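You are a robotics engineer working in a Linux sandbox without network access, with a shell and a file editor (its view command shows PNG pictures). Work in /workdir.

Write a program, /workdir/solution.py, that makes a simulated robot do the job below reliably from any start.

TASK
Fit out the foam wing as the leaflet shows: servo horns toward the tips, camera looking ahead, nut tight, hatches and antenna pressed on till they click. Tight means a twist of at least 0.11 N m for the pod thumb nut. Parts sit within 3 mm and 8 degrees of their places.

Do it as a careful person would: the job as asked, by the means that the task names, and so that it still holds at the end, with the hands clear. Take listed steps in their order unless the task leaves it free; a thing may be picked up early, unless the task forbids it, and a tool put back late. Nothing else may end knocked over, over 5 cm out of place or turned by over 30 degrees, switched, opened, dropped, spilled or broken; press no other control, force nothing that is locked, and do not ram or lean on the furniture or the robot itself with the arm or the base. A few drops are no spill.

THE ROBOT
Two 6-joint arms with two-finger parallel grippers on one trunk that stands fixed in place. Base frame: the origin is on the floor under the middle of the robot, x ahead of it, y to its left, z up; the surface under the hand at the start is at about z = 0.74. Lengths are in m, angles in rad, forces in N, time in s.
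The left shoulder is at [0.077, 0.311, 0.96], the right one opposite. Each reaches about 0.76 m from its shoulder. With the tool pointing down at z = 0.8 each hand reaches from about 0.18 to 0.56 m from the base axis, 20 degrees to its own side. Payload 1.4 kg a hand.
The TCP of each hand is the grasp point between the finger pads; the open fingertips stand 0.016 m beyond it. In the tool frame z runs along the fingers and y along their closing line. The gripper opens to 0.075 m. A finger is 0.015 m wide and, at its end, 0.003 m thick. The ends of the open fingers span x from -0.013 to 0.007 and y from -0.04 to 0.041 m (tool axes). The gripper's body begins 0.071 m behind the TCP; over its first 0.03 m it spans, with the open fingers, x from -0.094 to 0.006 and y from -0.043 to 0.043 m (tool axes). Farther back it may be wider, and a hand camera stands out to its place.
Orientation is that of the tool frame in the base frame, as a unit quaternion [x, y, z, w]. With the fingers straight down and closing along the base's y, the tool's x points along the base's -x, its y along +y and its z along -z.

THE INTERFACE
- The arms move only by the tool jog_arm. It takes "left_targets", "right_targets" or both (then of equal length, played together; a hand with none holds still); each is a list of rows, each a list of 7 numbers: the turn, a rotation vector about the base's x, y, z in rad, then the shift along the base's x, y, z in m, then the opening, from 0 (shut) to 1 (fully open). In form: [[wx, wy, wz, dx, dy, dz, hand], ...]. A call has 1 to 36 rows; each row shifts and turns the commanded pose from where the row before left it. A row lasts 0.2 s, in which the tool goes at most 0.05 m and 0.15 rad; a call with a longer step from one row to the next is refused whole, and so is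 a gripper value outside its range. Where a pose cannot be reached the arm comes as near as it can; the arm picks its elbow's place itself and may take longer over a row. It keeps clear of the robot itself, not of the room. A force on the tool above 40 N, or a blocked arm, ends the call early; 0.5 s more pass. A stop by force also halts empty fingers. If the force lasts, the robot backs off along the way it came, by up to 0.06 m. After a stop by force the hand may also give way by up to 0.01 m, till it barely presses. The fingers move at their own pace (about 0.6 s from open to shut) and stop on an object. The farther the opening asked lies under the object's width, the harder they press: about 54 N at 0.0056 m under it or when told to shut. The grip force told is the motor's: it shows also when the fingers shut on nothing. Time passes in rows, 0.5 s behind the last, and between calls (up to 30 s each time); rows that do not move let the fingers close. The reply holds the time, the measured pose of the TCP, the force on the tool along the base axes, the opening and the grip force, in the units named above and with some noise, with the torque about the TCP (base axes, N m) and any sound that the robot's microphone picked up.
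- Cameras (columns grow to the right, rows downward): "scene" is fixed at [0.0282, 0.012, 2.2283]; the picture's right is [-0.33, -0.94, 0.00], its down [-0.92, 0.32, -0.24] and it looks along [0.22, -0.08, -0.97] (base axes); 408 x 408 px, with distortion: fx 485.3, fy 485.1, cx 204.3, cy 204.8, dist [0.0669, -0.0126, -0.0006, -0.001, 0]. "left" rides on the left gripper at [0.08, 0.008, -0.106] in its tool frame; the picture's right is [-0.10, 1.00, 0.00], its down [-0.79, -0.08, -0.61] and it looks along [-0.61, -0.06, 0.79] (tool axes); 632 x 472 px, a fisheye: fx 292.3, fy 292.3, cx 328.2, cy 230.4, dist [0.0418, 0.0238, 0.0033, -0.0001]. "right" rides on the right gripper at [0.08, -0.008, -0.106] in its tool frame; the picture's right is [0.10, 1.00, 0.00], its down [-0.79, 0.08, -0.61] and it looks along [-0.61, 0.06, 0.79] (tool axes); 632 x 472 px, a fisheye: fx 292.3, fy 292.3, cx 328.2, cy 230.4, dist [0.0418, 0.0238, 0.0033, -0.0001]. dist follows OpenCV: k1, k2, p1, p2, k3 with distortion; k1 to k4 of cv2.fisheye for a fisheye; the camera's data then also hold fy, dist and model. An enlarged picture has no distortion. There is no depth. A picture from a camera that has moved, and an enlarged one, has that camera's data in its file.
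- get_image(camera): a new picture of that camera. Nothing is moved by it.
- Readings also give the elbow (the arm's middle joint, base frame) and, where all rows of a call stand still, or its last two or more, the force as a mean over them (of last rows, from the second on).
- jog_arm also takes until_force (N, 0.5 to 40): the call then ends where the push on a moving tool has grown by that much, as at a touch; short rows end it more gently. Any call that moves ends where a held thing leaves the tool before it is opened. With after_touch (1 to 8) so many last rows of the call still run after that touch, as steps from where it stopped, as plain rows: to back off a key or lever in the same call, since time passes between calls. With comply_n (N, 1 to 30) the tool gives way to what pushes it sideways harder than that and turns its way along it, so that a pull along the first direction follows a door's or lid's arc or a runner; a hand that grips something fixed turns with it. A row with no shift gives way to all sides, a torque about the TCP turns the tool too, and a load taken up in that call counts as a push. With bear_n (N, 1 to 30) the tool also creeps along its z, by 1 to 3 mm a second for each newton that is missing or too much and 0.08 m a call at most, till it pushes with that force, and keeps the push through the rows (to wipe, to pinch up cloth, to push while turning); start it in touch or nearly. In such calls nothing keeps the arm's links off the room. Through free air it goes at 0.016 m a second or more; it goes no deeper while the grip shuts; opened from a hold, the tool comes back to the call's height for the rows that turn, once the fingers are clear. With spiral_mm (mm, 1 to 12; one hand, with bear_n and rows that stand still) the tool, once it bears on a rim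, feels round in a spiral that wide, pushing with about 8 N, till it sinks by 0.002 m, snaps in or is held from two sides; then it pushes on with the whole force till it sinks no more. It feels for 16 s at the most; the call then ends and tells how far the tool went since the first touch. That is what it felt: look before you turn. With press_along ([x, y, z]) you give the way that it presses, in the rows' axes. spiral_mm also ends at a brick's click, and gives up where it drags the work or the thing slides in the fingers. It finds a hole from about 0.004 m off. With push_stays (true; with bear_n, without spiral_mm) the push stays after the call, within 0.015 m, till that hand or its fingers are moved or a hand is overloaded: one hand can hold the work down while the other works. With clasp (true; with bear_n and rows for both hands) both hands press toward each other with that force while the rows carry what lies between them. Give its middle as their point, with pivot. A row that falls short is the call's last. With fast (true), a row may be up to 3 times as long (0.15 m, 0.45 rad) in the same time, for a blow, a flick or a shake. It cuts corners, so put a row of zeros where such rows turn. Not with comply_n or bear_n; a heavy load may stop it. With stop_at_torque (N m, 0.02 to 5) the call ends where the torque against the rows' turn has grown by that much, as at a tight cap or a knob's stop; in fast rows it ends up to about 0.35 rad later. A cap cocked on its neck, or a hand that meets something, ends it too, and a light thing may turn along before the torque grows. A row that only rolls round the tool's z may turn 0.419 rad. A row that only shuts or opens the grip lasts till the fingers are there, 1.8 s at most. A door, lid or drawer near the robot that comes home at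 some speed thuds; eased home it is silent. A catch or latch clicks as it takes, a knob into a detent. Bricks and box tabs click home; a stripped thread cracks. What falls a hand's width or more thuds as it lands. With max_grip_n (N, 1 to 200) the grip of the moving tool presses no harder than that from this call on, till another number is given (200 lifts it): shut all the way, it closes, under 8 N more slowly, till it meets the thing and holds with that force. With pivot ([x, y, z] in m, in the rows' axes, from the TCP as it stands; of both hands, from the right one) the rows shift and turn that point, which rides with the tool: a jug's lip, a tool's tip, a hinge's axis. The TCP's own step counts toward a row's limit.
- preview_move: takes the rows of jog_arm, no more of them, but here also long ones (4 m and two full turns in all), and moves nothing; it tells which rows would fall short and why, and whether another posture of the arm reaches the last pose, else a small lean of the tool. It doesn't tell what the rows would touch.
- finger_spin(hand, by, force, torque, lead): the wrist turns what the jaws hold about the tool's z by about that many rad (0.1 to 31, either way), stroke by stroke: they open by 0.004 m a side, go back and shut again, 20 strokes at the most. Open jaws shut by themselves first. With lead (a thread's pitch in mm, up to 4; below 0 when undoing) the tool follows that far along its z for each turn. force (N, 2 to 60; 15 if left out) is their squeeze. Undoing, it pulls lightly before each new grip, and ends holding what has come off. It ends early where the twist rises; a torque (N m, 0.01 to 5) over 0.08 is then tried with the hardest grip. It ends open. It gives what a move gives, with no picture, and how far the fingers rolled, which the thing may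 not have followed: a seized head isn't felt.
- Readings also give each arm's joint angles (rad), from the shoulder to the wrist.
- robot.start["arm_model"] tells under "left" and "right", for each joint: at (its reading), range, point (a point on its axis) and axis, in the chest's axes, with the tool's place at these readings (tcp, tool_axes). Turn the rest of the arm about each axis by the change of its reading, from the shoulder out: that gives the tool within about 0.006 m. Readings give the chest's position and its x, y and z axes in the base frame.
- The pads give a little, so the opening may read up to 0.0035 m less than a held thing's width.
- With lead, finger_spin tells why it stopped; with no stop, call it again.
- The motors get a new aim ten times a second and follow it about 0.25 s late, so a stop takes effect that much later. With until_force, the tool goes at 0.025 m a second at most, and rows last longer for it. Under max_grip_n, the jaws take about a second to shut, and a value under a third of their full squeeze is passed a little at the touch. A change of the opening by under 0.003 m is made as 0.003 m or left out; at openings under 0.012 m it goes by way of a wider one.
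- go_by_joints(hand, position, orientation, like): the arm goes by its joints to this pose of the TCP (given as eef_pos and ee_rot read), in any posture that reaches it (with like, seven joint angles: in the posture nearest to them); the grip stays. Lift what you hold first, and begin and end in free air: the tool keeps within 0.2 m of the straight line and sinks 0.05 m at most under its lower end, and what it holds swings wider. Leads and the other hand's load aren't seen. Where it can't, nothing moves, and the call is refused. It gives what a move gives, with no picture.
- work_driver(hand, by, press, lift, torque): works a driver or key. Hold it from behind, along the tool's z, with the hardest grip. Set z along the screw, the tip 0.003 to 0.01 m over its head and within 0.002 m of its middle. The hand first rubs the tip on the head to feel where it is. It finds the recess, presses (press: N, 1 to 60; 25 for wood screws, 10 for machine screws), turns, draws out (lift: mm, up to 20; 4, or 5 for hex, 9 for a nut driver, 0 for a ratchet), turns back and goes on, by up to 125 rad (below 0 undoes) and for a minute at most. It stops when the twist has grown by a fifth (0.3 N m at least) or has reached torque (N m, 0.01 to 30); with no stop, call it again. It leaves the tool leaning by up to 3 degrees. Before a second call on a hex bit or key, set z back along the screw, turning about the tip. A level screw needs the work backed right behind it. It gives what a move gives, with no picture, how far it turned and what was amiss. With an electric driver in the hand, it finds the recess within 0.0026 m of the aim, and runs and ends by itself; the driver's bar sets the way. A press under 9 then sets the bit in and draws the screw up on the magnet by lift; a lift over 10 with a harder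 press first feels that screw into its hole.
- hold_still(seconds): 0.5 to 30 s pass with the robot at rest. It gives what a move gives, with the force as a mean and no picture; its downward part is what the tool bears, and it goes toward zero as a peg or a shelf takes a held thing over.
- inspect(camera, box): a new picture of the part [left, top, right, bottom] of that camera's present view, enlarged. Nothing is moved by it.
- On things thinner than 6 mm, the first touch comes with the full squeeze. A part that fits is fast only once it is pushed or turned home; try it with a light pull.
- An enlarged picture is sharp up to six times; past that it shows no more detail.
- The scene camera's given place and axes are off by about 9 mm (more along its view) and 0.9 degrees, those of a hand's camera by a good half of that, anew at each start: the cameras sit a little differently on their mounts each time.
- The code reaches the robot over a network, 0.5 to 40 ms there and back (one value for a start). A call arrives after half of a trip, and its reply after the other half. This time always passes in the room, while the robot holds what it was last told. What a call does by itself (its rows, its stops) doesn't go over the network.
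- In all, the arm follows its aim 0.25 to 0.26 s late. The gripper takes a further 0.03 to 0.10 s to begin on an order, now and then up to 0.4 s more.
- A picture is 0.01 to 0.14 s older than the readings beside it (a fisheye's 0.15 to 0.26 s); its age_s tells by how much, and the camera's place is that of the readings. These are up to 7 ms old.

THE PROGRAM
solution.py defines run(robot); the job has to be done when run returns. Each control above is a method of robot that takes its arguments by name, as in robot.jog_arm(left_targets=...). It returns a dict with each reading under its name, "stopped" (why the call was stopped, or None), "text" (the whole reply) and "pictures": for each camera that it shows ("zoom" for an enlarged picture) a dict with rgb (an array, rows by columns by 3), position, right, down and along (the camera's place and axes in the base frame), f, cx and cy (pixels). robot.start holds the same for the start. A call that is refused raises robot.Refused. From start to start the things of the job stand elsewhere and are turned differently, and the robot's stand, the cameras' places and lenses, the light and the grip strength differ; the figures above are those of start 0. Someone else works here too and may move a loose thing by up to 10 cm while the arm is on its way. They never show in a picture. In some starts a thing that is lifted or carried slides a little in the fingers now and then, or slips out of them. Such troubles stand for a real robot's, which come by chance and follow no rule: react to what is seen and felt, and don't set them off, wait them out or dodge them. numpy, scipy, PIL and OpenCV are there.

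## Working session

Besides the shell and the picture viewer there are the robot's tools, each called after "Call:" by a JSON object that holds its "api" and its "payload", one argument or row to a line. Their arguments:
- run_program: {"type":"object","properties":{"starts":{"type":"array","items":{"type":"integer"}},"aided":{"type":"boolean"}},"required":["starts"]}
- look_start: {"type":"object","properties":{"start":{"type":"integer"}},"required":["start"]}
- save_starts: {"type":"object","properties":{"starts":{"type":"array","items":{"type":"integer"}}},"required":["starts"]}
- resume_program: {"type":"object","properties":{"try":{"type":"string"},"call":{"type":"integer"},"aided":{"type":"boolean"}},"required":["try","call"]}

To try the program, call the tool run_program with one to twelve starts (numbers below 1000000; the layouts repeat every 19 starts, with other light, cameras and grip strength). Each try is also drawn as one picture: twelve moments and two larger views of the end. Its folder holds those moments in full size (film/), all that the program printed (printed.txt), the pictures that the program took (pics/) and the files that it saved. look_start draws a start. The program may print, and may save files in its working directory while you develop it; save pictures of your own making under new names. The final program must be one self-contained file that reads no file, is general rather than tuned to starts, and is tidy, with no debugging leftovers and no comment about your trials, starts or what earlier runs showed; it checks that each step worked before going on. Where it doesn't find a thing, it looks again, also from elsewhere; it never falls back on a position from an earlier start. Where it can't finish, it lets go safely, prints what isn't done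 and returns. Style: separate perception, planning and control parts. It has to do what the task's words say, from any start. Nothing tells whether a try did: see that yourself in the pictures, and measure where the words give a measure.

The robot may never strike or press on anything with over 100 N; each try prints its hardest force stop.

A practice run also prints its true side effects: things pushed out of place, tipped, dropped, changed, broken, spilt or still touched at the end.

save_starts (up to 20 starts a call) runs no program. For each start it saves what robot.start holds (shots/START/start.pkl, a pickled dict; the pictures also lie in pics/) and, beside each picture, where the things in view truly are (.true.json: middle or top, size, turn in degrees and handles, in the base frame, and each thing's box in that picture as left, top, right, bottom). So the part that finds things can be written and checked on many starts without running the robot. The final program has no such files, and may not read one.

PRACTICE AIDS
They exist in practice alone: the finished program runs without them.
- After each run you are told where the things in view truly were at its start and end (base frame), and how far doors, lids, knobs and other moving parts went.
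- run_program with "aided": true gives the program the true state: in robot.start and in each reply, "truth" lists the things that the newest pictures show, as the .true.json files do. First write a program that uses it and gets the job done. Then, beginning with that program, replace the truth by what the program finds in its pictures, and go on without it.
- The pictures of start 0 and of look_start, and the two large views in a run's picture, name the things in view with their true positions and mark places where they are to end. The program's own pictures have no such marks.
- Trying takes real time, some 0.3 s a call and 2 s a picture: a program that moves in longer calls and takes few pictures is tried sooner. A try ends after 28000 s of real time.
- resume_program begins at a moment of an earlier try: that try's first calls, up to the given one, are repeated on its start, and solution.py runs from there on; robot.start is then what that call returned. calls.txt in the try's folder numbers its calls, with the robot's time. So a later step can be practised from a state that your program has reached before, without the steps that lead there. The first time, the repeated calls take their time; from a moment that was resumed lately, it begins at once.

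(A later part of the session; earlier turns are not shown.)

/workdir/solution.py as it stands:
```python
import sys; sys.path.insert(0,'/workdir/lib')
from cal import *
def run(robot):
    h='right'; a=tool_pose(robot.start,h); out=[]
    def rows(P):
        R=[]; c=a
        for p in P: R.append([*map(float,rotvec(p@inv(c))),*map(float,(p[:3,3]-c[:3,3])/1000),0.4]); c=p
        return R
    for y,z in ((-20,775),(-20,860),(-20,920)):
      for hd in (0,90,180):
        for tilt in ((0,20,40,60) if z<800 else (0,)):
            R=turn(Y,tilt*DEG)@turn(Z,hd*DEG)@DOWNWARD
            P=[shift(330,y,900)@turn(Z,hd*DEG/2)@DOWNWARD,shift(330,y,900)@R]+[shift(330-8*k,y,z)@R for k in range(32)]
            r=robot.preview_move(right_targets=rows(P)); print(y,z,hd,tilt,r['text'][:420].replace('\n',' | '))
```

View /workdir/v/s0.png

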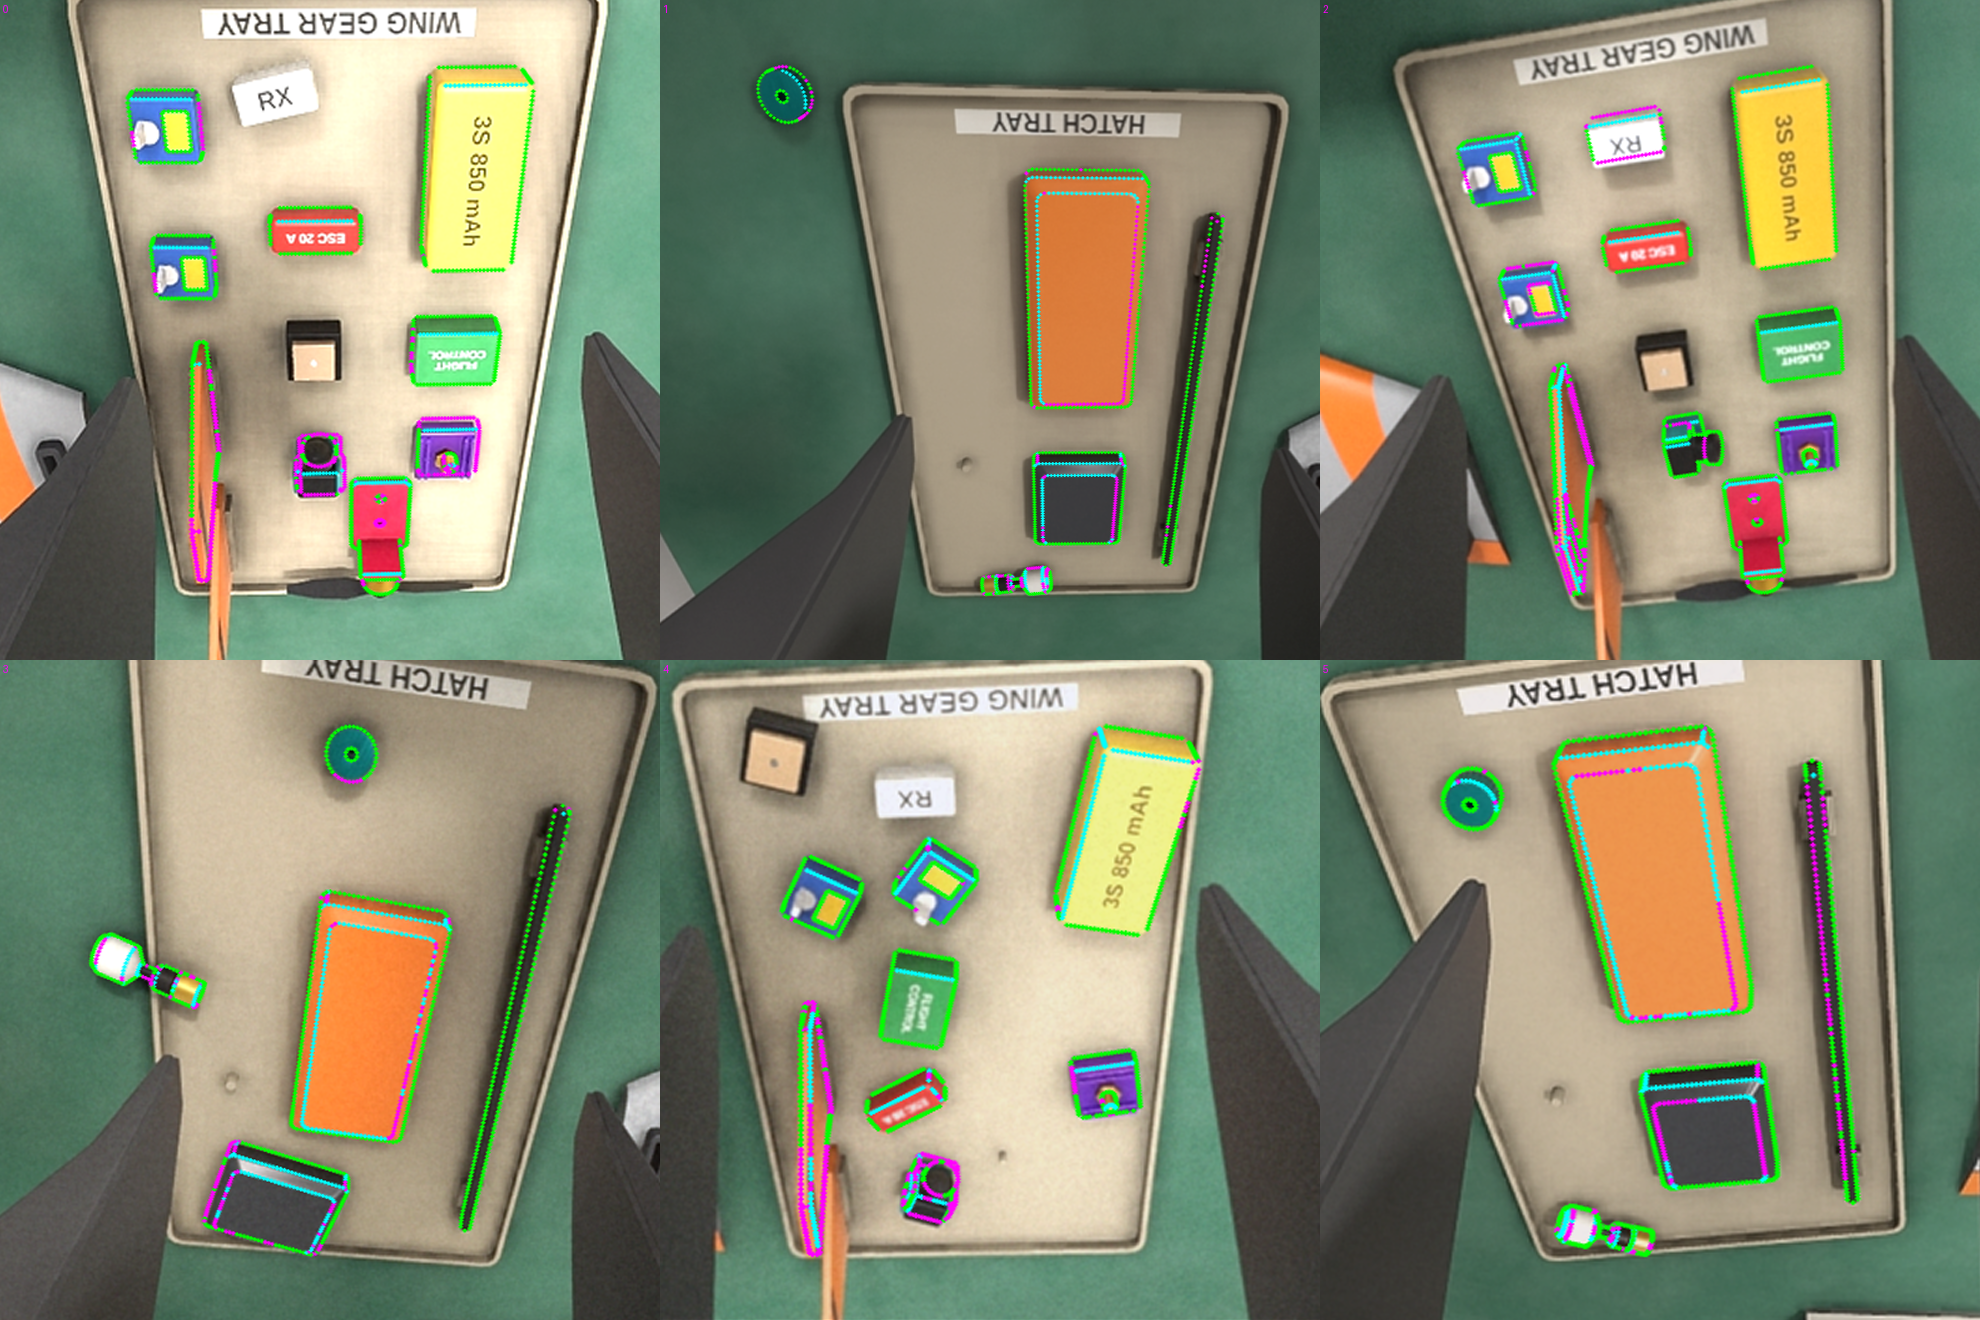

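```bash
cd /workdir; ls; wc -l src/*.py lib/*.py; cat env.sh build.py
```

```text
__pycache__
build.py
env.sh
fingercal.pkl
h.txt
kin0.pkl
kin1.pkl
lib
mont.py
partcal0.pkl
partcal1.pkl
partcal2.pkl
partcal3.pkl
partcal4.pkl
pics
runs
shots
solution.py
src
start0
t1.py
t2.py
t3.py
t4.py
v
wing_sfm.pkl
wing_sfm2.pkl
wing_sfm3.pkl
wing_sfm4.pkl
wingcal.pkl
   100 src/a_base.py
   152 src/b_shapes.py
   324 src/c_catalogue.py
   196 src/d_fit.py
   256 src/e_search.py
   112 src/f_calibration.py
   164 src/g_scene.py
    63 src/h_arm.py
    93 lib/cal.py
  1365 lib/core.py
    53 lib/dev.py
    36 lib/fingercal.py
    23 lib/kinfit.py
    32 lib/partcal.py
    30 lib/partcal2.py
    33 lib/partcal3.py
    82 lib/sfm.py
    31 lib/surveycal.py
    47 lib/wingcal.py
  3192 total
export OMP_NUM_THREADS=1 OPENBLAS_NUM_THREADS=1 MALLOC_TRIM_THRESHOLD_=1000000000 MALLOC_MMAP_THRESHOLD_=1000000000 PYTHONPATH=/workdir/lib:/workdir:$PYTHONPATH
cd /workdir
import glob,sys
text=''.join(open(f).read() for f in sorted(glob.glob('/workdir/src/*.py')))
open('/workdir/lib/core.py','w').write(text.rstrip()+'\n')
if len(sys.argv)>1: open('/workdir/solution.py','w').write(text.rstrip()+'\n')
```

```bash
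cd /workdir; cat src/a_base.py src/b_shapes.py
```

```text
"""Fits out the foam flying wing in the order of its leaflet.

Lengths are in mm and angles in rad; a pose is a 4 x 4 matrix.  The file has four parts:
geometry and the catalogue of shapes, perception, planning, and control.
"""
import functools
import itertools
import math
from dataclasses import dataclass, field

import cv2
import numpy as np
from scipy.spatial import ConvexHull
from scipy.spatial.transform import Rotation

cv2.setNumThreads(1)

# ======================================================================================
# Geometry
# ======================================================================================

X, Y, Z = np.eye(3)
DEG = np.pi / 180


def pose(position=(0, 0, 0), rotation=None):
    result = np.eye(4)
    result[:3, 3] = position
    if rotation is not None:
        result[:3, :3] = rotation
    return result


def shift(x, y, z):
    return pose((x, y, z))


def turn(axis, angle=1.0):
    """The pose that turns about an axis through the origin."""
    return pose(rotation=cv2.Rodrigues(np.asarray(axis, float) * angle)[0])


def inv(frame):
    return pose(-frame[:3, :3].T @ frame[:3, 3], frame[:3, :3].T)


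def apply(frame, points):
    return np.asarray(points, float) @ frame[:3, :3].T + frame[:3, 3]


def unit(vectors):
    return vectors / np.maximum(np.linalg.norm(vectors, axis=-1, keepdims=True), 1e-12)


def dot(a, b):
    return np.einsum("...i,...i->...", a, b)


def rotvec(frame):
    return Rotation.from_matrix(frame[:3, :3]).as_rotvec()


def as_step(frame):
    """A pose as six numbers: shift, then rotation vector."""
    return np.r_[frame[:3, 3], rotvec(frame)]


def from_step(step):
    return pose(step[:3], turn(step[3:])[:3, :3])


def heading(frame):
    return np.arctan2(frame[1, 0] - frame[0, 1], frame[0, 0] + frame[1, 1])


def wrap(angle, period=2 * np.pi):
    return (angle + period / 2) % period - period / 2


def gap(a, b):
    """Distance and angle between two poses."""
    step = as_step(inv(a) @ b)
    return np.linalg.norm(step[:3]), np.linalg.norm(step[3:])


def skew(v):
    return np.array([[0, -v[2], v[1]], [v[2], 0, -v[0]], [-v[1], v[0], 0]])


def adjoint(frame):
    """Carries a small step from a frame's own axes into those of its parent."""
    rotation = frame[:3, :3]
    return np.block([[rotation, skew(frame[:3, 3]) @ rotation], [np.zeros((3, 3)), rotation]])


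def spread(shift_mm, turn_deg):
    """Covariance of a small step from its standard deviations."""
    return np.diag(np.r_[np.broadcast_to(shift_mm, 3), np.broadcast_to(turn_deg, 3) * DEG] ** 2)


class Solid:
    """A convex body lofted through rings of corners and grown by a rounding radius."""

    def __init__(self, rings, colour, radius=0.0, creases=True, outline=True):
        self.rings = np.array(rings, float)
        self.colour, self.radius, self.creases, self.outline = colour, radius, creases, outline
        self.corners = self.rings.reshape(-1, 3)
        count, sides = self.rings.shape[:2]
        index = np.arange(count * sides).reshape(count, sides)
        faces = [[index[i, j], index[i, (j + 1) % sides], index[i + 1, (j + 1) % sides], index[i + 1, j]]
                 for i in range(count - 1) for j in range(sides)] + [list(index[0][::-1]), list(index[-1])]
        normals, offsets, owners = [], [], {}
        for number, face in enumerate(faces):
            corners = self.corners[face]
            normal = unit(np.cross(corners, np.roll(corners, -1, 0)).sum(0))
            normal *= np.sign(normal @ (corners.mean(0) - self.corners.mean(0)))
            normals.append(normal)
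            offsets.append((self.corners @ normal).max() + radius)
            for a, b in zip(face, face[1:] + face[:1]):
                owners.setdefault((min(a, b), max(a, b)), []).append(number)
        self.normals, self.offsets = np.array(normals), np.array(offsets)
        self.edges = np.array([ends + tuple(pair) for ends, pair in owners.items()])

    def moved(self, frame):
        return Solid(apply(frame, self.rings), self.colour, self.radius, self.creases, self.outline)


def rectangle(x0, x1, y0, y1, z):
    return [(x0, y0, z), (x1, y0, z), (x1, y1, z), (x0, y1, z)]


def box(x0, x1, y0, y1, z0, z1, colour, radius=0.0, **options):
    r = radius
    return Solid([rectangle(x0 + r, x1 - r, y0 + r, y1 - r, z) for z in (z0 + r, z1 - r)], colour, r, **options)


def block(length, width, z0, z1, colour, radius=0.0, **options):
    return box(-length / 2, length / 2, -width / 2, width / 2, z0, z1, colour, radius, **options)


def octagon(x0, x1, half_width, corner, z):
    side = [(x0, corner - half_width, z), (x0 + corner, -half_width, z),
            (x1 - corner, -half_width, z), (x1, corner - half_width, z)]
    return np.vstack([side, mirrored(side)])


def circle(x, y, z, radius, sides=20):
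    angles = np.arange(sides) * 2 * np.pi / sides
    return np.c_[x + radius * np.cos(angles), y + radius * np.sin(angles), np.full(sides, z)]


def lathe(profile, colour, x=0.0, y=0.0, sides=20, **options):
    """A body of revolution about an upright axis; the profile lists (radius, height)."""
    return Solid([circle(x, y, z, radius, sides) for radius, z in profile], colour, **options)


def mirrored(points):
    return np.array(points, float)[::-1] * (1, -1, 1)


@dataclass
class Marking:
    """A line on a surface.  Seen from the side `facing`, the colour lies to its left."""
    points: np.ndarray
    colour: str
    closed: bool = True
    facing: tuple = (0, 0, 1)
    slack: float = 0.1


class Shape:
    """Solids and markings in one frame, with points spread along all their edges."""

    def __init__(self, solids, markings=(), spacing=1.5):
        self.solids, self.markings = list(solids), list(markings)
        rows = []
        for number, solid in enumerate(self.solids):
            for a, b, one, two in solid.edges if solid.outline else ():
                n1, n2 = solid.normals[one], solid.normals[two]
                rows.append((solid.corners[a], solid.corners[b], n1, n2, solid.radius, number,
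                             solid.creases and n1 @ n2 < 0.85, solid.colour, 0.1 + 0.05 * solid.radius))
        for marking in self.markings:
            points = np.asarray(marking.points, float)
            ends = zip(points, np.roll(points, -1, 0)) if marking.closed else zip(points, points[1:])
            rows += [(a, b, marking.facing, marking.facing, 0, -1, False, marking.colour, marking.slack)
                     for a, b in ends]
        columns = [np.array(column) for column in zip(*rows)] if rows else [np.zeros((0, 3))] * 9
        self.start, self.end, self.normal1, self.normal2, self.radius, self.owner, self.sharp, \
            self.colour, self.slack = columns
        lengths = np.linalg.norm(self.end - self.start, axis=1)
        counts = np.maximum(1, np.round(lengths / spacing)).astype(int)
        self.edge = np.repeat(np.arange(len(counts)), counts)
        self.share = (np.arange(counts.sum()) - np.repeat(np.cumsum(counts) - counts, counts) + 0.5) / counts[self.edge]
        self.length = (lengths / counts)[self.edge]
        self.corners = np.vstack([solid.corners + solid.radius * way for solid in self.solids
                                  for way in (np.r_[np.eye(3), -np.eye(3)] if solid.radius else [np.zeros(3)])])
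        self.low, self.high = self.corners.min(0), self.corners.max(0)
        self.middle, self.extent = (self.low + self.high) / 2, np.linalg.norm(self.high - self.low) / 2
        self.normals = np.vstack([solid.normals for solid in self.solids])
        self.offsets = np.concatenate([solid.offsets for solid in self.solids])
        self.first_plane = np.cumsum([0] + [len(solid.offsets) for solid in self.solids[:-1]])

    def without(self, unwanted):
        """Leaves out the edge points that a test of (place, direction, number of the solid) picks."""
        along = (self.end - self.start)[self.edge]
        keep = ~unwanted(self.start[self.edge] + self.share[:, None] * along, unit(along), self.owner[self.edge])
        self.edge, self.share, self.length = self.edge[keep], self.share[keep], self.length[keep]
        return self

    def contour(self, eye, edge=None, share=None):
        """The edge points as seen from `eye`: place, tangent, outward normal, whether they show
        and whether they are creases rather than outline."""
        edge, share = (self.edge, self.share) if edge is None else (edge, share)
        along = (self.end - self.start)[edge]
        points = self.start[edge] + share[:, None] * along
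        along, ray = unit(along), unit(points - eye)
        n1, n2 = self.normal1[edge], self.normal2[edge]
        marking = self.owner[edge] < 0
        normal = unit(np.cross(along, ray))
        outward = np.where(marking[:, None], np.cross(along, n1), n1 + n2)
        normal *= np.where(dot(normal, outward) < 0, -1, 1)[:, None]
        face1, face2 = -dot(n1, ray), -dot(n2, ray)
        outline = (face1 > 0) != (face2 > 0)
        crease = self.sharp[edge] & (np.minimum(face1, face2) > 0.15)
        points += self.radius[edge][:, None] * np.where(crease[:, None], unit(n1 + n2), normal)
        shows = np.where(marking, face1 > 0.2, outline | crease) & (np.abs(dot(along, ray)) < 0.97)
        return points, along, normal, shows, crease

    def entries(self, eye, rays, margin=0.0):
        """For each ray and each solid, how far from the eye the ray enters it; infinite if it passes by."""
        slope = rays @ self.normals.T
        reach = (self.offsets + margin - self.normals @ eye) / np.where(np.abs(slope) < 1e-9, 1e-9, slope)
        enters = np.maximum.reduceat(np.where(slope <= -1e-9, reach, 0), self.first_plane, axis=1)
        leaves = np.minimum.reduceat(np.where(slope > -1e-9, reach, np.inf), self.first_plane, axis=1)
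        return np.where(enters < leaves, enters, np.inf)

    def hides(self, eye, points, margin=0.0, short=0.4):
        """For each point and each solid, whether the solid lies between the eye and the point."""
        distance = np.linalg.norm(points - eye, axis=1, keepdims=True)
        return self.entries(eye, (points - eye) / distance, margin) < distance - short

    def paint(self, eye, rays):
        """The number of the solid that each ray meets first, or -1."""
        entries = self.entries(eye, rays)
        return np.where(np.isfinite(entries.min(1)), entries.argmin(1), -1)

    def clearance(self, points):
        """Roughly the distance of each point from the shape; negative inside."""
        heights = points @ self.normals.T - self.offsets
        return np.maximum.reduceat(heights, self.first_plane, axis=1).min(1)
```

```bash
cd /workdir; cat src/c_catalogue.py
```

```text
# ======================================================================================
# Catalogue: the wing, the trays, the fingers and the parts
# ======================================================================================
# The wing's frame has x toward the tail, y to the robot's left and z up from the table.
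# A part's frame lies under its middle, with the axes that it has when it is fitted.

TABLE = 740.0
TRAY_FLOOR, RIM = 4.0, 10.0
DECK = 25.2             # top of the fuselage
STUD_X = 108.0
TIP = 16.0              # the fingertips lie this far beyond the TCP
FULL_OPENING = 75.0


def wing_top(x, y):
    """Height of the wing panel's upper surface."""
    span = np.abs(y)
    leading, trailing = -101.42 + 0.5775 * span, 95.9 + 0.1912 * span
    s = np.clip((x - leading) / (trailing - leading), 1e-4, 1.05)
    section = 0.2969 * s ** 0.5 - 0.126 * s - 0.3516 * s ** 2 + 0.2843 * s ** 3 - 0.1015 * s ** 4
    return 1 + 10 * (25.16 - 0.0629 * span) * section


def draped(corners, pieces, closed=False):
    """A line between the corners, laid on the wing panel."""
    corners = np.array(corners + corners[:1] if closed else corners, float)
    steps = np.arange((len(corners) - 1) * pieces + (not closed)) / pieces
    x, y = (np.interp(steps, np.arange(len(corners)), column) for column in corners.T)
    return np.c_[x, y, wing_top(x, y)]


def leading_edge(y):
    return -102.17 + 0.5882 * y


def hinge_line(y):
    return 57.43 + 0.2664 * y


def trailing_edge(y):
    return 94.94 + 0.1913 * y


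def make_wing():
    def panel_pocket(x, y, a, b):
        return Marking(draped([(x - a, y - b), (x + a, y - b), (x + a, y + b), (x - a, y + b)], 3, True), "hollow")

    markings = [Marking(rectangle(x - a, x + a, -b, b, DECK), "hollow") for x, a, b in
                ((-123.2, 9.5, 10.5), (-61.1, 35.4, 17.4), (-7, 7.5, 14.5), (46.9, 13.4, 18.4), (75.1, 8, 18.5))]
    markings += [Marking([(23, -27, DECK), (23, 27, DECK)], "hollow", False),
                 Marking([(17, 27, DECK), (17, -27, DECK)], "hollow", False),
                 panel_pocket(-11, -72, 14.5, 14.5), panel_pocket(-11, 72, 12.5, 12.5)]
    half = [panel_pocket(63, 122, 12, 12.5),
            Marking(draped([(23, 36), (23, 110.5), (17, 110.5), (17, 36)], 4), "hollow", False),
            Marking(draped([(leading_edge(160) + 12, 160), (hinge_line(160) - 2, 160)], 8), "orange", False),
            Marking(draped([(hinge_line(186) - 2, 186), (leading_edge(186) + 12, 186)], 8), "orange", False),
            Marking(draped([(hinge_line(194), 194), (hinge_line(52), 52), (trailing_edge(52) - 2, 52)], 6),
                    "orange", False),
            Marking([(trailing_edge(y), y, 1.6) for y in (54, 219)], "orange", False),
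            Marking(draped([(trailing_edge(220) - 1, 220), (hinge_line(220) + 1, 220)], 2), "orange", False),
            Marking(rectangle(48.6, 110, 199.3, 204.7, 20), "hollow", slack=0.3)]
    markings += half + [Marking(mirrored(m.points), m.colour, m.closed, slack=m.slack) for m in half]
    side = [(-137, 11.6, 0), (-102.9, 27.8, 0), (100.1, 27.8, 0), (141, 17, 0)]
    solids = [Solid([np.vstack([side, mirrored(side)]) + z * Z for z in (4, DECK - 4)], "foam", 4, creases=False)]
    for sign in (1, -1):
        solids.append(Solid([[(leading_edge(y) + 8.27 + a, sign * y, 2 + b) for a, b in ((0, 0), (6, 1), (6, -0.5))]
                             for y in (36, 218)], "foam", 7.07, creases=False))
    solids += [box(44.2, 114.2, y - 6.1, y + 6.1, 0, 20, "black", 1.2, creases=False) for y in (202, -202)]
    solids += [lathe([(2, DECK), (2, DECK + 3.4), (1, DECK + 4.9)], "black", x, y, 10, creases=False)
               for x in (-98.5, 4.5, 32.5, 85.5) for y in (-21.4, 21.4)]

    def unreliable(place, way, solid):
        return (((solid == 0) & (np.abs(place[:, 0]) < 98))
                | ((solid == 1) | (solid == 2)) & ((np.abs(place[:, 2] - 2) > 1e-6) | (np.abs(way[:, 1]) < 0.5))
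                | ((solid == 3) | (solid == 4)) & (place[:, 2] < 17)
                | (solid > 4) & (place[:, 2] < DECK + 0.01))

    return Shape(solids, markings, 2.5).without(unreliable)


def make_wing_body():
    """The wing as a plain obstacle, without its pockets."""
    solids = list(WING.solids[:1] + WING.solids[3:]) + [
        lathe([(2.3, DECK), (2.3, 37)], "foam", STUD_X, sides=6), lathe([(2, DECK), (2, 31.5)], "foam", 125, sides=6)]
    for sign in (1, -1):
        rings = []
        for y in (0, 220):
            x = leading_edge(y) + np.array([0.005, 0.04, 0.12, 0.21, 0.3, 0.42, 0.6, 0.8, 1]) * (197 - 0.397 * y)
            rings.append([(x[0], sign * y, 0), *np.c_[x, np.full(9, sign * y), wing_top(x, y)], (x[-1], sign * y, 0)])
        solids.append(Solid(rings, "foam"))
    return Shape(solids, spacing=50)


# Per section of a finger: z, its back edge's x, and the y of its inner and outer faces from the pad.
FINGER_SECTIONS = [(16, -3.6, 0, 1.5), (14.5, -6.3, 0, 2.7), (5, -14.9, 0, 4.4), (-5, -22.8, 0, 6.1),
                   (-14, -31.5, 0.75, 8), (-30, -48.4, 2.3, 15), (-45, -69.9, 4.9, 21.1), (-57, -87.9, 5.7, 25.3),
                   (-66, -90, 5.7, 25.3)]


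@functools.lru_cache(maxsize=64)
def fingers(opening):
    """Both fingers in the tool's frame, with the rail that they run on."""
    solids = []
    for sign in (1, -1):
        rings = [rectangle(back, 4 if z == TIP else 5.6, sign * (opening / 2 + inner), sign * (opening / 2 + outer), z)
                 for z, back, inner, outer in FINGER_SECTIONS]
        solids += [Solid(pair, "black", creases=False) for pair in zip(rings, rings[1:])]
    solids.append(box(-94, 7, -60, 60, -101, -64, "black", outline=False))
    return Shape(solids, spacing=2.0).without(
        lambda place, way, _: (np.abs(way[:, 2]) < 1e-3) & (place[:, 2] < TIP) | (place[:, 2] < -45))


def decal(x0, x1, y0, y1, z, colour):
    return box(x0, x1, y0, y1, z - 0.5, z + 0.05, colour, outline=False)


def make_servo():
    horn = Solid([rectangle(-3.4, 3.4, -7.3, -4.8, 13), rectangle(-1.9, 1.9, -7.3, -4.8, 25)], "white", outline=False)
    return Shape([block(23, 24, 0, 12.1, "blue", 1.1), decal(-7, 7, 0, 9.1, 12.1, "yellow"),
                  lathe([(4, 12), (4, 13.3)], "white", 0, -6, 10, outline=False), horn],
                 [Marking(rectangle(-7.1, 7.1, 0, 9.15, 12.1), "yellow")])


def make_transmitter():
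    ribs = [box(-12, 12, y - 0.75, y + 0.75, 10, 12.5, "purple", outline=False) for y in (-11.5, -8.3, 8.3, 11.5)]
    return Shape([block(28, 28, 0, 10, "purple", 1), lathe([(5.3, 10), (5.3, 14)], "gold", sides=6, outline=False),
                  lathe([(3, 14), (3, 20.6), (2.15, 22)], "gold", sides=14)] + ribs)


def make_camera():
    lens = shift(-4.7, 0, 16.3) @ turn(Y, -75.6 * DEG)
    return Shape([block(18, 20, 0, 8.2, "teal", 0.8), box(-4.7, 9, -9.45, 9.45, 8.2, 24.9, "black", 1),
                  box(-3.8, 8.7, 9.5, 11.5, 9.4, 22, "teal", 0.8), box(-3.8, 8.7, -11.5, -9.5, 9.4, 22, "teal", 0.8),
                  lathe([(6.7, -1), (6.7, 6.8)], "black", sides=16, creases=False).moved(lens),
                  lathe([(8, 6.8), (8, 11.6)], "black", sides=16, creases=False).moved(lens)])


def make_pod():
    """The origin lies in the hole for the stud."""
    shaft = shift(0, 0, 18.8) @ turn(Y, 90 * DEG)
    return Shape([Solid([octagon(-10.9, 35.8, 15, 2.6, z) for z in (0, 3.5)], "crimson"),
                  box(28.3, 33, -10.9, 10.9, 2.5, 29.8, "crimson", 1),
                  lathe([(9.4, 34), (9.4, 45.4)], "gold").moved(shaft),
                  box(47.5, 52, -50, 50, 15, 22.6, "black", outline=False)],
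                 [Marking(circle(x, 0, 3.5, 2.45, 10)[::-1], "crimson") for x in (0, 17)])


def make_fin():
    """The origin lies under the middle of the root."""
    outline = [(-29.8, 0), (29.8, 0), (29.8, 21), (44.2, 78), (16.8, 78), (-29.8, 20.8)]
    stripe = [(2.1, 2, 60), (8.7, 2, 68.1), (41.7, 2, 68.1), (39.6, 2, 60)]
    return Shape([Solid([[(x, y, z) for x, z in outline] for y in (-2, 2)], "orange"),
                  Solid([[(x, y, z) for x, _, z in stripe] for y in (-2.05, 2.05)], "black", outline=False)],
                 [Marking(stripe, "black", facing=Y), Marking(mirrored(stripe), "black", facing=-Y)], 2.0)


def make_hatch(length, height, colour):
    rings = [octagon(inset - length / 2, length / 2 - inset, 27 - inset, 2.3, z)
             for inset, z in ((0, 0), (0, height - 4.9), (5, height))]
    return Shape([Solid(rings, colour)], spacing=2.0)


def make_antenna():
    return Shape([lathe([(6, 0), (6, 9.8)], "gold", sides=16), lathe([(5.7, 9.8), (5.7, 18), (4.3, 19.8)], "black", sides=16),
                  lathe([(2.5, 19.8), (2.5, 26.6)], "black", sides=12, creases=False),
                  lathe([(3, 26.6), (8.8, 30.7), (8.8, 42.5), (7, 45)], "white", sides=16)])


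def make_tray():
    """The floor and the four walls, with the edges of the rim and of the label."""
    def rim(inset):
        corner = [(150 - inset, 84.2), (147.4 - 0.7 * inset, 90.4 - 0.7 * inset), (141.2, 93 - inset)]
        side = [(x, y, RIM) for x, y in corner] + [(-x, y, RIM) for x, y in corner[::-1]]
        return np.vstack([side, mirrored(side)])

    walls = [box(-150, 150, y, y + 3, 0, RIM, "tray", outline=False) for y in (-93, 90)]
    walls += [box(x, x + 3, -93, 93, 0, RIM, "tray", outline=False) for x in (-150, 147)]
    return Shape(walls + [block(300, 186, 0, TRAY_FLOOR, "tray", outline=False)],
                 [Marking(rim(0), "tray", slack=0.2), Marking(rim(2.9), "hollow", slack=0.2),
                  Marking(rectangle(-141.8, -132.5, -48.2, 48.2, TRAY_FLOOR), "white")], 4.0)


def make_tray_body(holders):
    return Shape(TRAY.solids + [box(x - a, x + a, y - b, y + b, 0, top, "tray") for x, y, a, b, top in holders], spacing=50)


def make_leaflet():
    """The origin lies in the middle of the card's foot, with x toward its back."""
    return Shape([Solid([[(0, y, 0), (150, y, 0), (150, y, 275), (125, y, 275)] for y in (-225, 225)], "white")], spacing=50)


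@dataclass
class Grip:
    """Two opposite faces to hold a part by, given by the box between them."""
    axis: int               # the fingers close along this axis of the part
    low: tuple
    high: tuple


class Kind:
    """A kind of part.  It is the same after a turn of 360 / `turns` degrees about z, and also upside
    down if it is reversible.  `lettering` gives the half sizes of the print on its top."""

    def __init__(self, shape, colour, turns, grips, lettering=None, reversible=False, stands=True):
        self.shape, self.colour, self.turns, self.grips = shape, colour, turns, grips
        self.lettering, self.stands = lettering, stands
        self.symmetries = [turn(Z, 2 * np.pi * step / turns) for step in range(turns)]
        if reversible:
            self.symmetries += [shift(0, 0, shape.high[2]) @ turn(Y, np.pi) @ other for other in self.symmetries]
        coloured = np.vstack([solid.corners for solid in shape.solids if solid.colour == colour])
        self.spot, self.spot_size = (coloured.min(0) + coloured.max(0)) / 2, np.sort(np.ptp(coloured, axis=0) + 2)
        hull = ConvexHull(shape.corners).equations
        volumes = [np.prod(np.ptp(solid.corners, axis=0) + 2 * solid.radius) for solid in shape.solids]
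        self.centre = np.average([solid.corners.mean(0) for solid in shape.solids], 0, volumes)
        heights = -(hull @ np.r_[self.centre, 1])
        self.rests = [-Z]       # the directions of the part that can point down
        for down in (X, -X, Y, -Y, Z):
            for _ in range(8):
                face = (heights / np.maximum(hull[:, :3] @ down, 1e-9)).argmin()
                down = hull[face, :3]
            if heights[face] < 3 * heights.min() and all(
                    symmetry[:3, :3] @ down @ rest < 0.9 for rest in self.rests for symmetry in self.symmetries):
                self.rests.append(down)

    def resting(self, down, angle, x, y, floor):
        """The pose with `down` pointing down, turned by an angle, and with its coloured spot above (x, y)."""
        axis = np.cross(down, -Z)
        frame = turn(Z, angle) @ turn(unit(axis) if axis @ axis > 1e-9 else Y, math.acos(np.clip(-down[2], -1, 1)))
        spot = apply(frame, self.spot)
        return shift(x - spot[0], y - spot[1], floor - apply(frame, self.shape.corners)[:, 2].min()) @ frame


def box_grips(length, width, height, inset):
    """All three pairs of faces of a block whose edges are rounded by `inset`."""
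    low, high = np.array([-length / 2, -width / 2, 0]), np.array([length / 2, width / 2, height])
    return [Grip(axis, low + inset * (1 - way), high - inset * (1 - way)) for axis, way in enumerate(np.eye(3))]


def plain_kind(length, width, height, colour, radius, lettering):
    return Kind(Shape([block(length, width, 0, height, colour, radius)]), colour, 2,
                box_grips(length, width, height, radius), lettering)


WING = make_wing()
WING_BODY = make_wing_body()
TRAY = make_tray()
LEAFLET = make_leaflet()
SHELF = Shape([box(-200, 160, -425, 425, 843, 895, "black")], spacing=1000)      # the robot's own, in the base frame
KINDS = {
    "spar": Kind(Shape([block(5, 220, 0, 12, "black", 0.8)], spacing=2.5), "black", 2, box_grips(5, 220, 12, 0.8),
                 reversible=True),
    "servo": Kind(make_servo(), "blue", 1, box_grips(23, 24, 12.1, 1)),
    "battery": plain_kind(70, 34, 24, "yellow", 2.5, (22, 3.5)),
    "autopilot": plain_kind(26, 36, 16, "green", 0.9, (4.5, 11)),
    "receiver": plain_kind(14, 28, 15, "white", 0.8, (3, 5)),
    "motor driver": plain_kind(15, 36, 15, "red", 3.1, (2, 11)),
    "transmitter": Kind(make_transmitter(), "purple", 4, box_grips(28, 28, 10, 1)),
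    "satellite": Kind(Shape([block(24, 24, 0, 13, "black", 1), block(18.1, 18.1, 12, 17, "tan", 0.4)]), "black", 4,
                      box_grips(24, 24, 13, 1)),
    "pod": Kind(make_pod(), "crimson", 1, [Grip(1, (29, -10.9, 4), (32.5, 10.9, 29))]),
    "nut": Kind(Shape([lathe([(9.3, 0), (9.3, 10)], "teal"), lathe([(2.2, 9), (2.2, 10.05)], "black", sides=8, outline=False)],
                      [Marking(circle(0, 0, 10, 2.25, 10), "hollow")], 1.2), "teal", 24,
                [Grip(1, (-1, -9.3, 0), (1, 9.3, 10))], reversible=True),
    "tail hatch": Kind(make_hatch(64, 16, "black"), "black", 2, [Grip(1, (-29, -27, 0), (29, 27, 11))]),
    "nose hatch": Kind(make_hatch(114, 19, "orange"), "orange", 2, [Grip(1, (-54, -27, 0), (54, 27, 14))]),
    "antenna": Kind(make_antenna(), "gold", 24, [Grip(1, (-1, -8.8, 31), (1, 8.8, 42.5))]),
    "camera": Kind(make_camera(), "teal", 1, [Grip(1, (-3, -11.5, 10), (8, 11.5, 21.2))]),
    "fin": Kind(make_fin(), "orange", 1, [Grip(1, (18, -2, 46), (36, 2, 77)), Grip(1, (-20, -2, 14), (29, 2, 32)),
                                         Grip(0, (-29.8, -2, 0), (29.8, 2, 21))], stands=False),
}


@dataclass
class Tray:
    name: str
    body: Shape
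    holders: list       # the kinds of part that it has holders for, each with its pose in the tray


TRAYS = {
    "left": Tray("gear tray", make_tray_body([(19.7, -61.9, 23, 5, 16), (101.7, -61.9, 23, 5, 16), (81.9, 20.1, 2, 2, 12)]),
                 [("fin", shift(19.7, -61.9, TRAY_FLOOR)), ("fin", shift(101.7, -61.9, TRAY_FLOOR)),
                  ("pod", shift(81.9, 20.1, TRAY_FLOOR))]),
    "right": Tray("hatch tray", make_tray_body([(-82, 67.9, 10, 5.5, 12), (98, 67.9, 10, 5.5, 12), (35, -59, 2.5, 2.5, 12)]),
                  [("spar", shift(8, 67.9, TRAY_FLOOR) @ turn(Z, np.pi / 2))]),
}


@dataclass
class Seat:
    """A part's place in the wing.  The part may be let go when it is still `spare` above it."""
    name: str
    kind: str
    frame: np.ndarray
    rim: float          # how far the part sinks from first touching the wing
    spare: float
    fit: str = "pocket"


def pocket(name, kind, x, y, floor, rim, angle=0.0):
    return Seat(name, kind, shift(x, y, floor) @ turn(Z, angle), rim - floor, max(rim - floor - 4.5, 0))


SEATS = [
    Seat("spar", "spar", shift(20, 0, 12), DECK - 12, 3),
    pocket("left servo", "servo", 63, 122, 7, 15, np.pi),
    pocket("right servo", "servo", 63, -122, 7, 15),
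    pocket("battery", "battery", -61.1, 0, 10.2, DECK),
    pocket("autopilot", "autopilot", 46.9, 0, 17.2, DECK),
    pocket("radio receiver", "receiver", -7, 0, 17.2, DECK),
    pocket("motor driver", "motor driver", 75.1, 0, 17.2, DECK),
    pocket("video transmitter", "transmitter", -11, -72, 15, 22),
    pocket("satellite receiver", "satellite", -11, 72, 15, 22),
    Seat("motor pod", "pod", shift(STUD_X, 0, DECK), 12, 0, "stud"),
    Seat("thumb nut", "nut", shift(STUD_X, 0, DECK + 3.5), 8.5, 3, "thread"),
    Seat("tail hatch", "tail hatch", shift(59, 0, DECK), 8, 0, "click"),
    Seat("nose hatch", "nose hatch", shift(-47, 0, DECK), 9, 0, "click"),
    Seat("antenna", "antenna", shift(-11, -72, 29), 8, 0, "click"),
    pocket("camera", "camera", -123.2, 0, 17.2, DECK),
    Seat("left fin", "fin", shift(79.2, 202, 4), 16, 0),
    Seat("right fin", "fin", shift(79.2, -202, 4), 16, 0),
]
```

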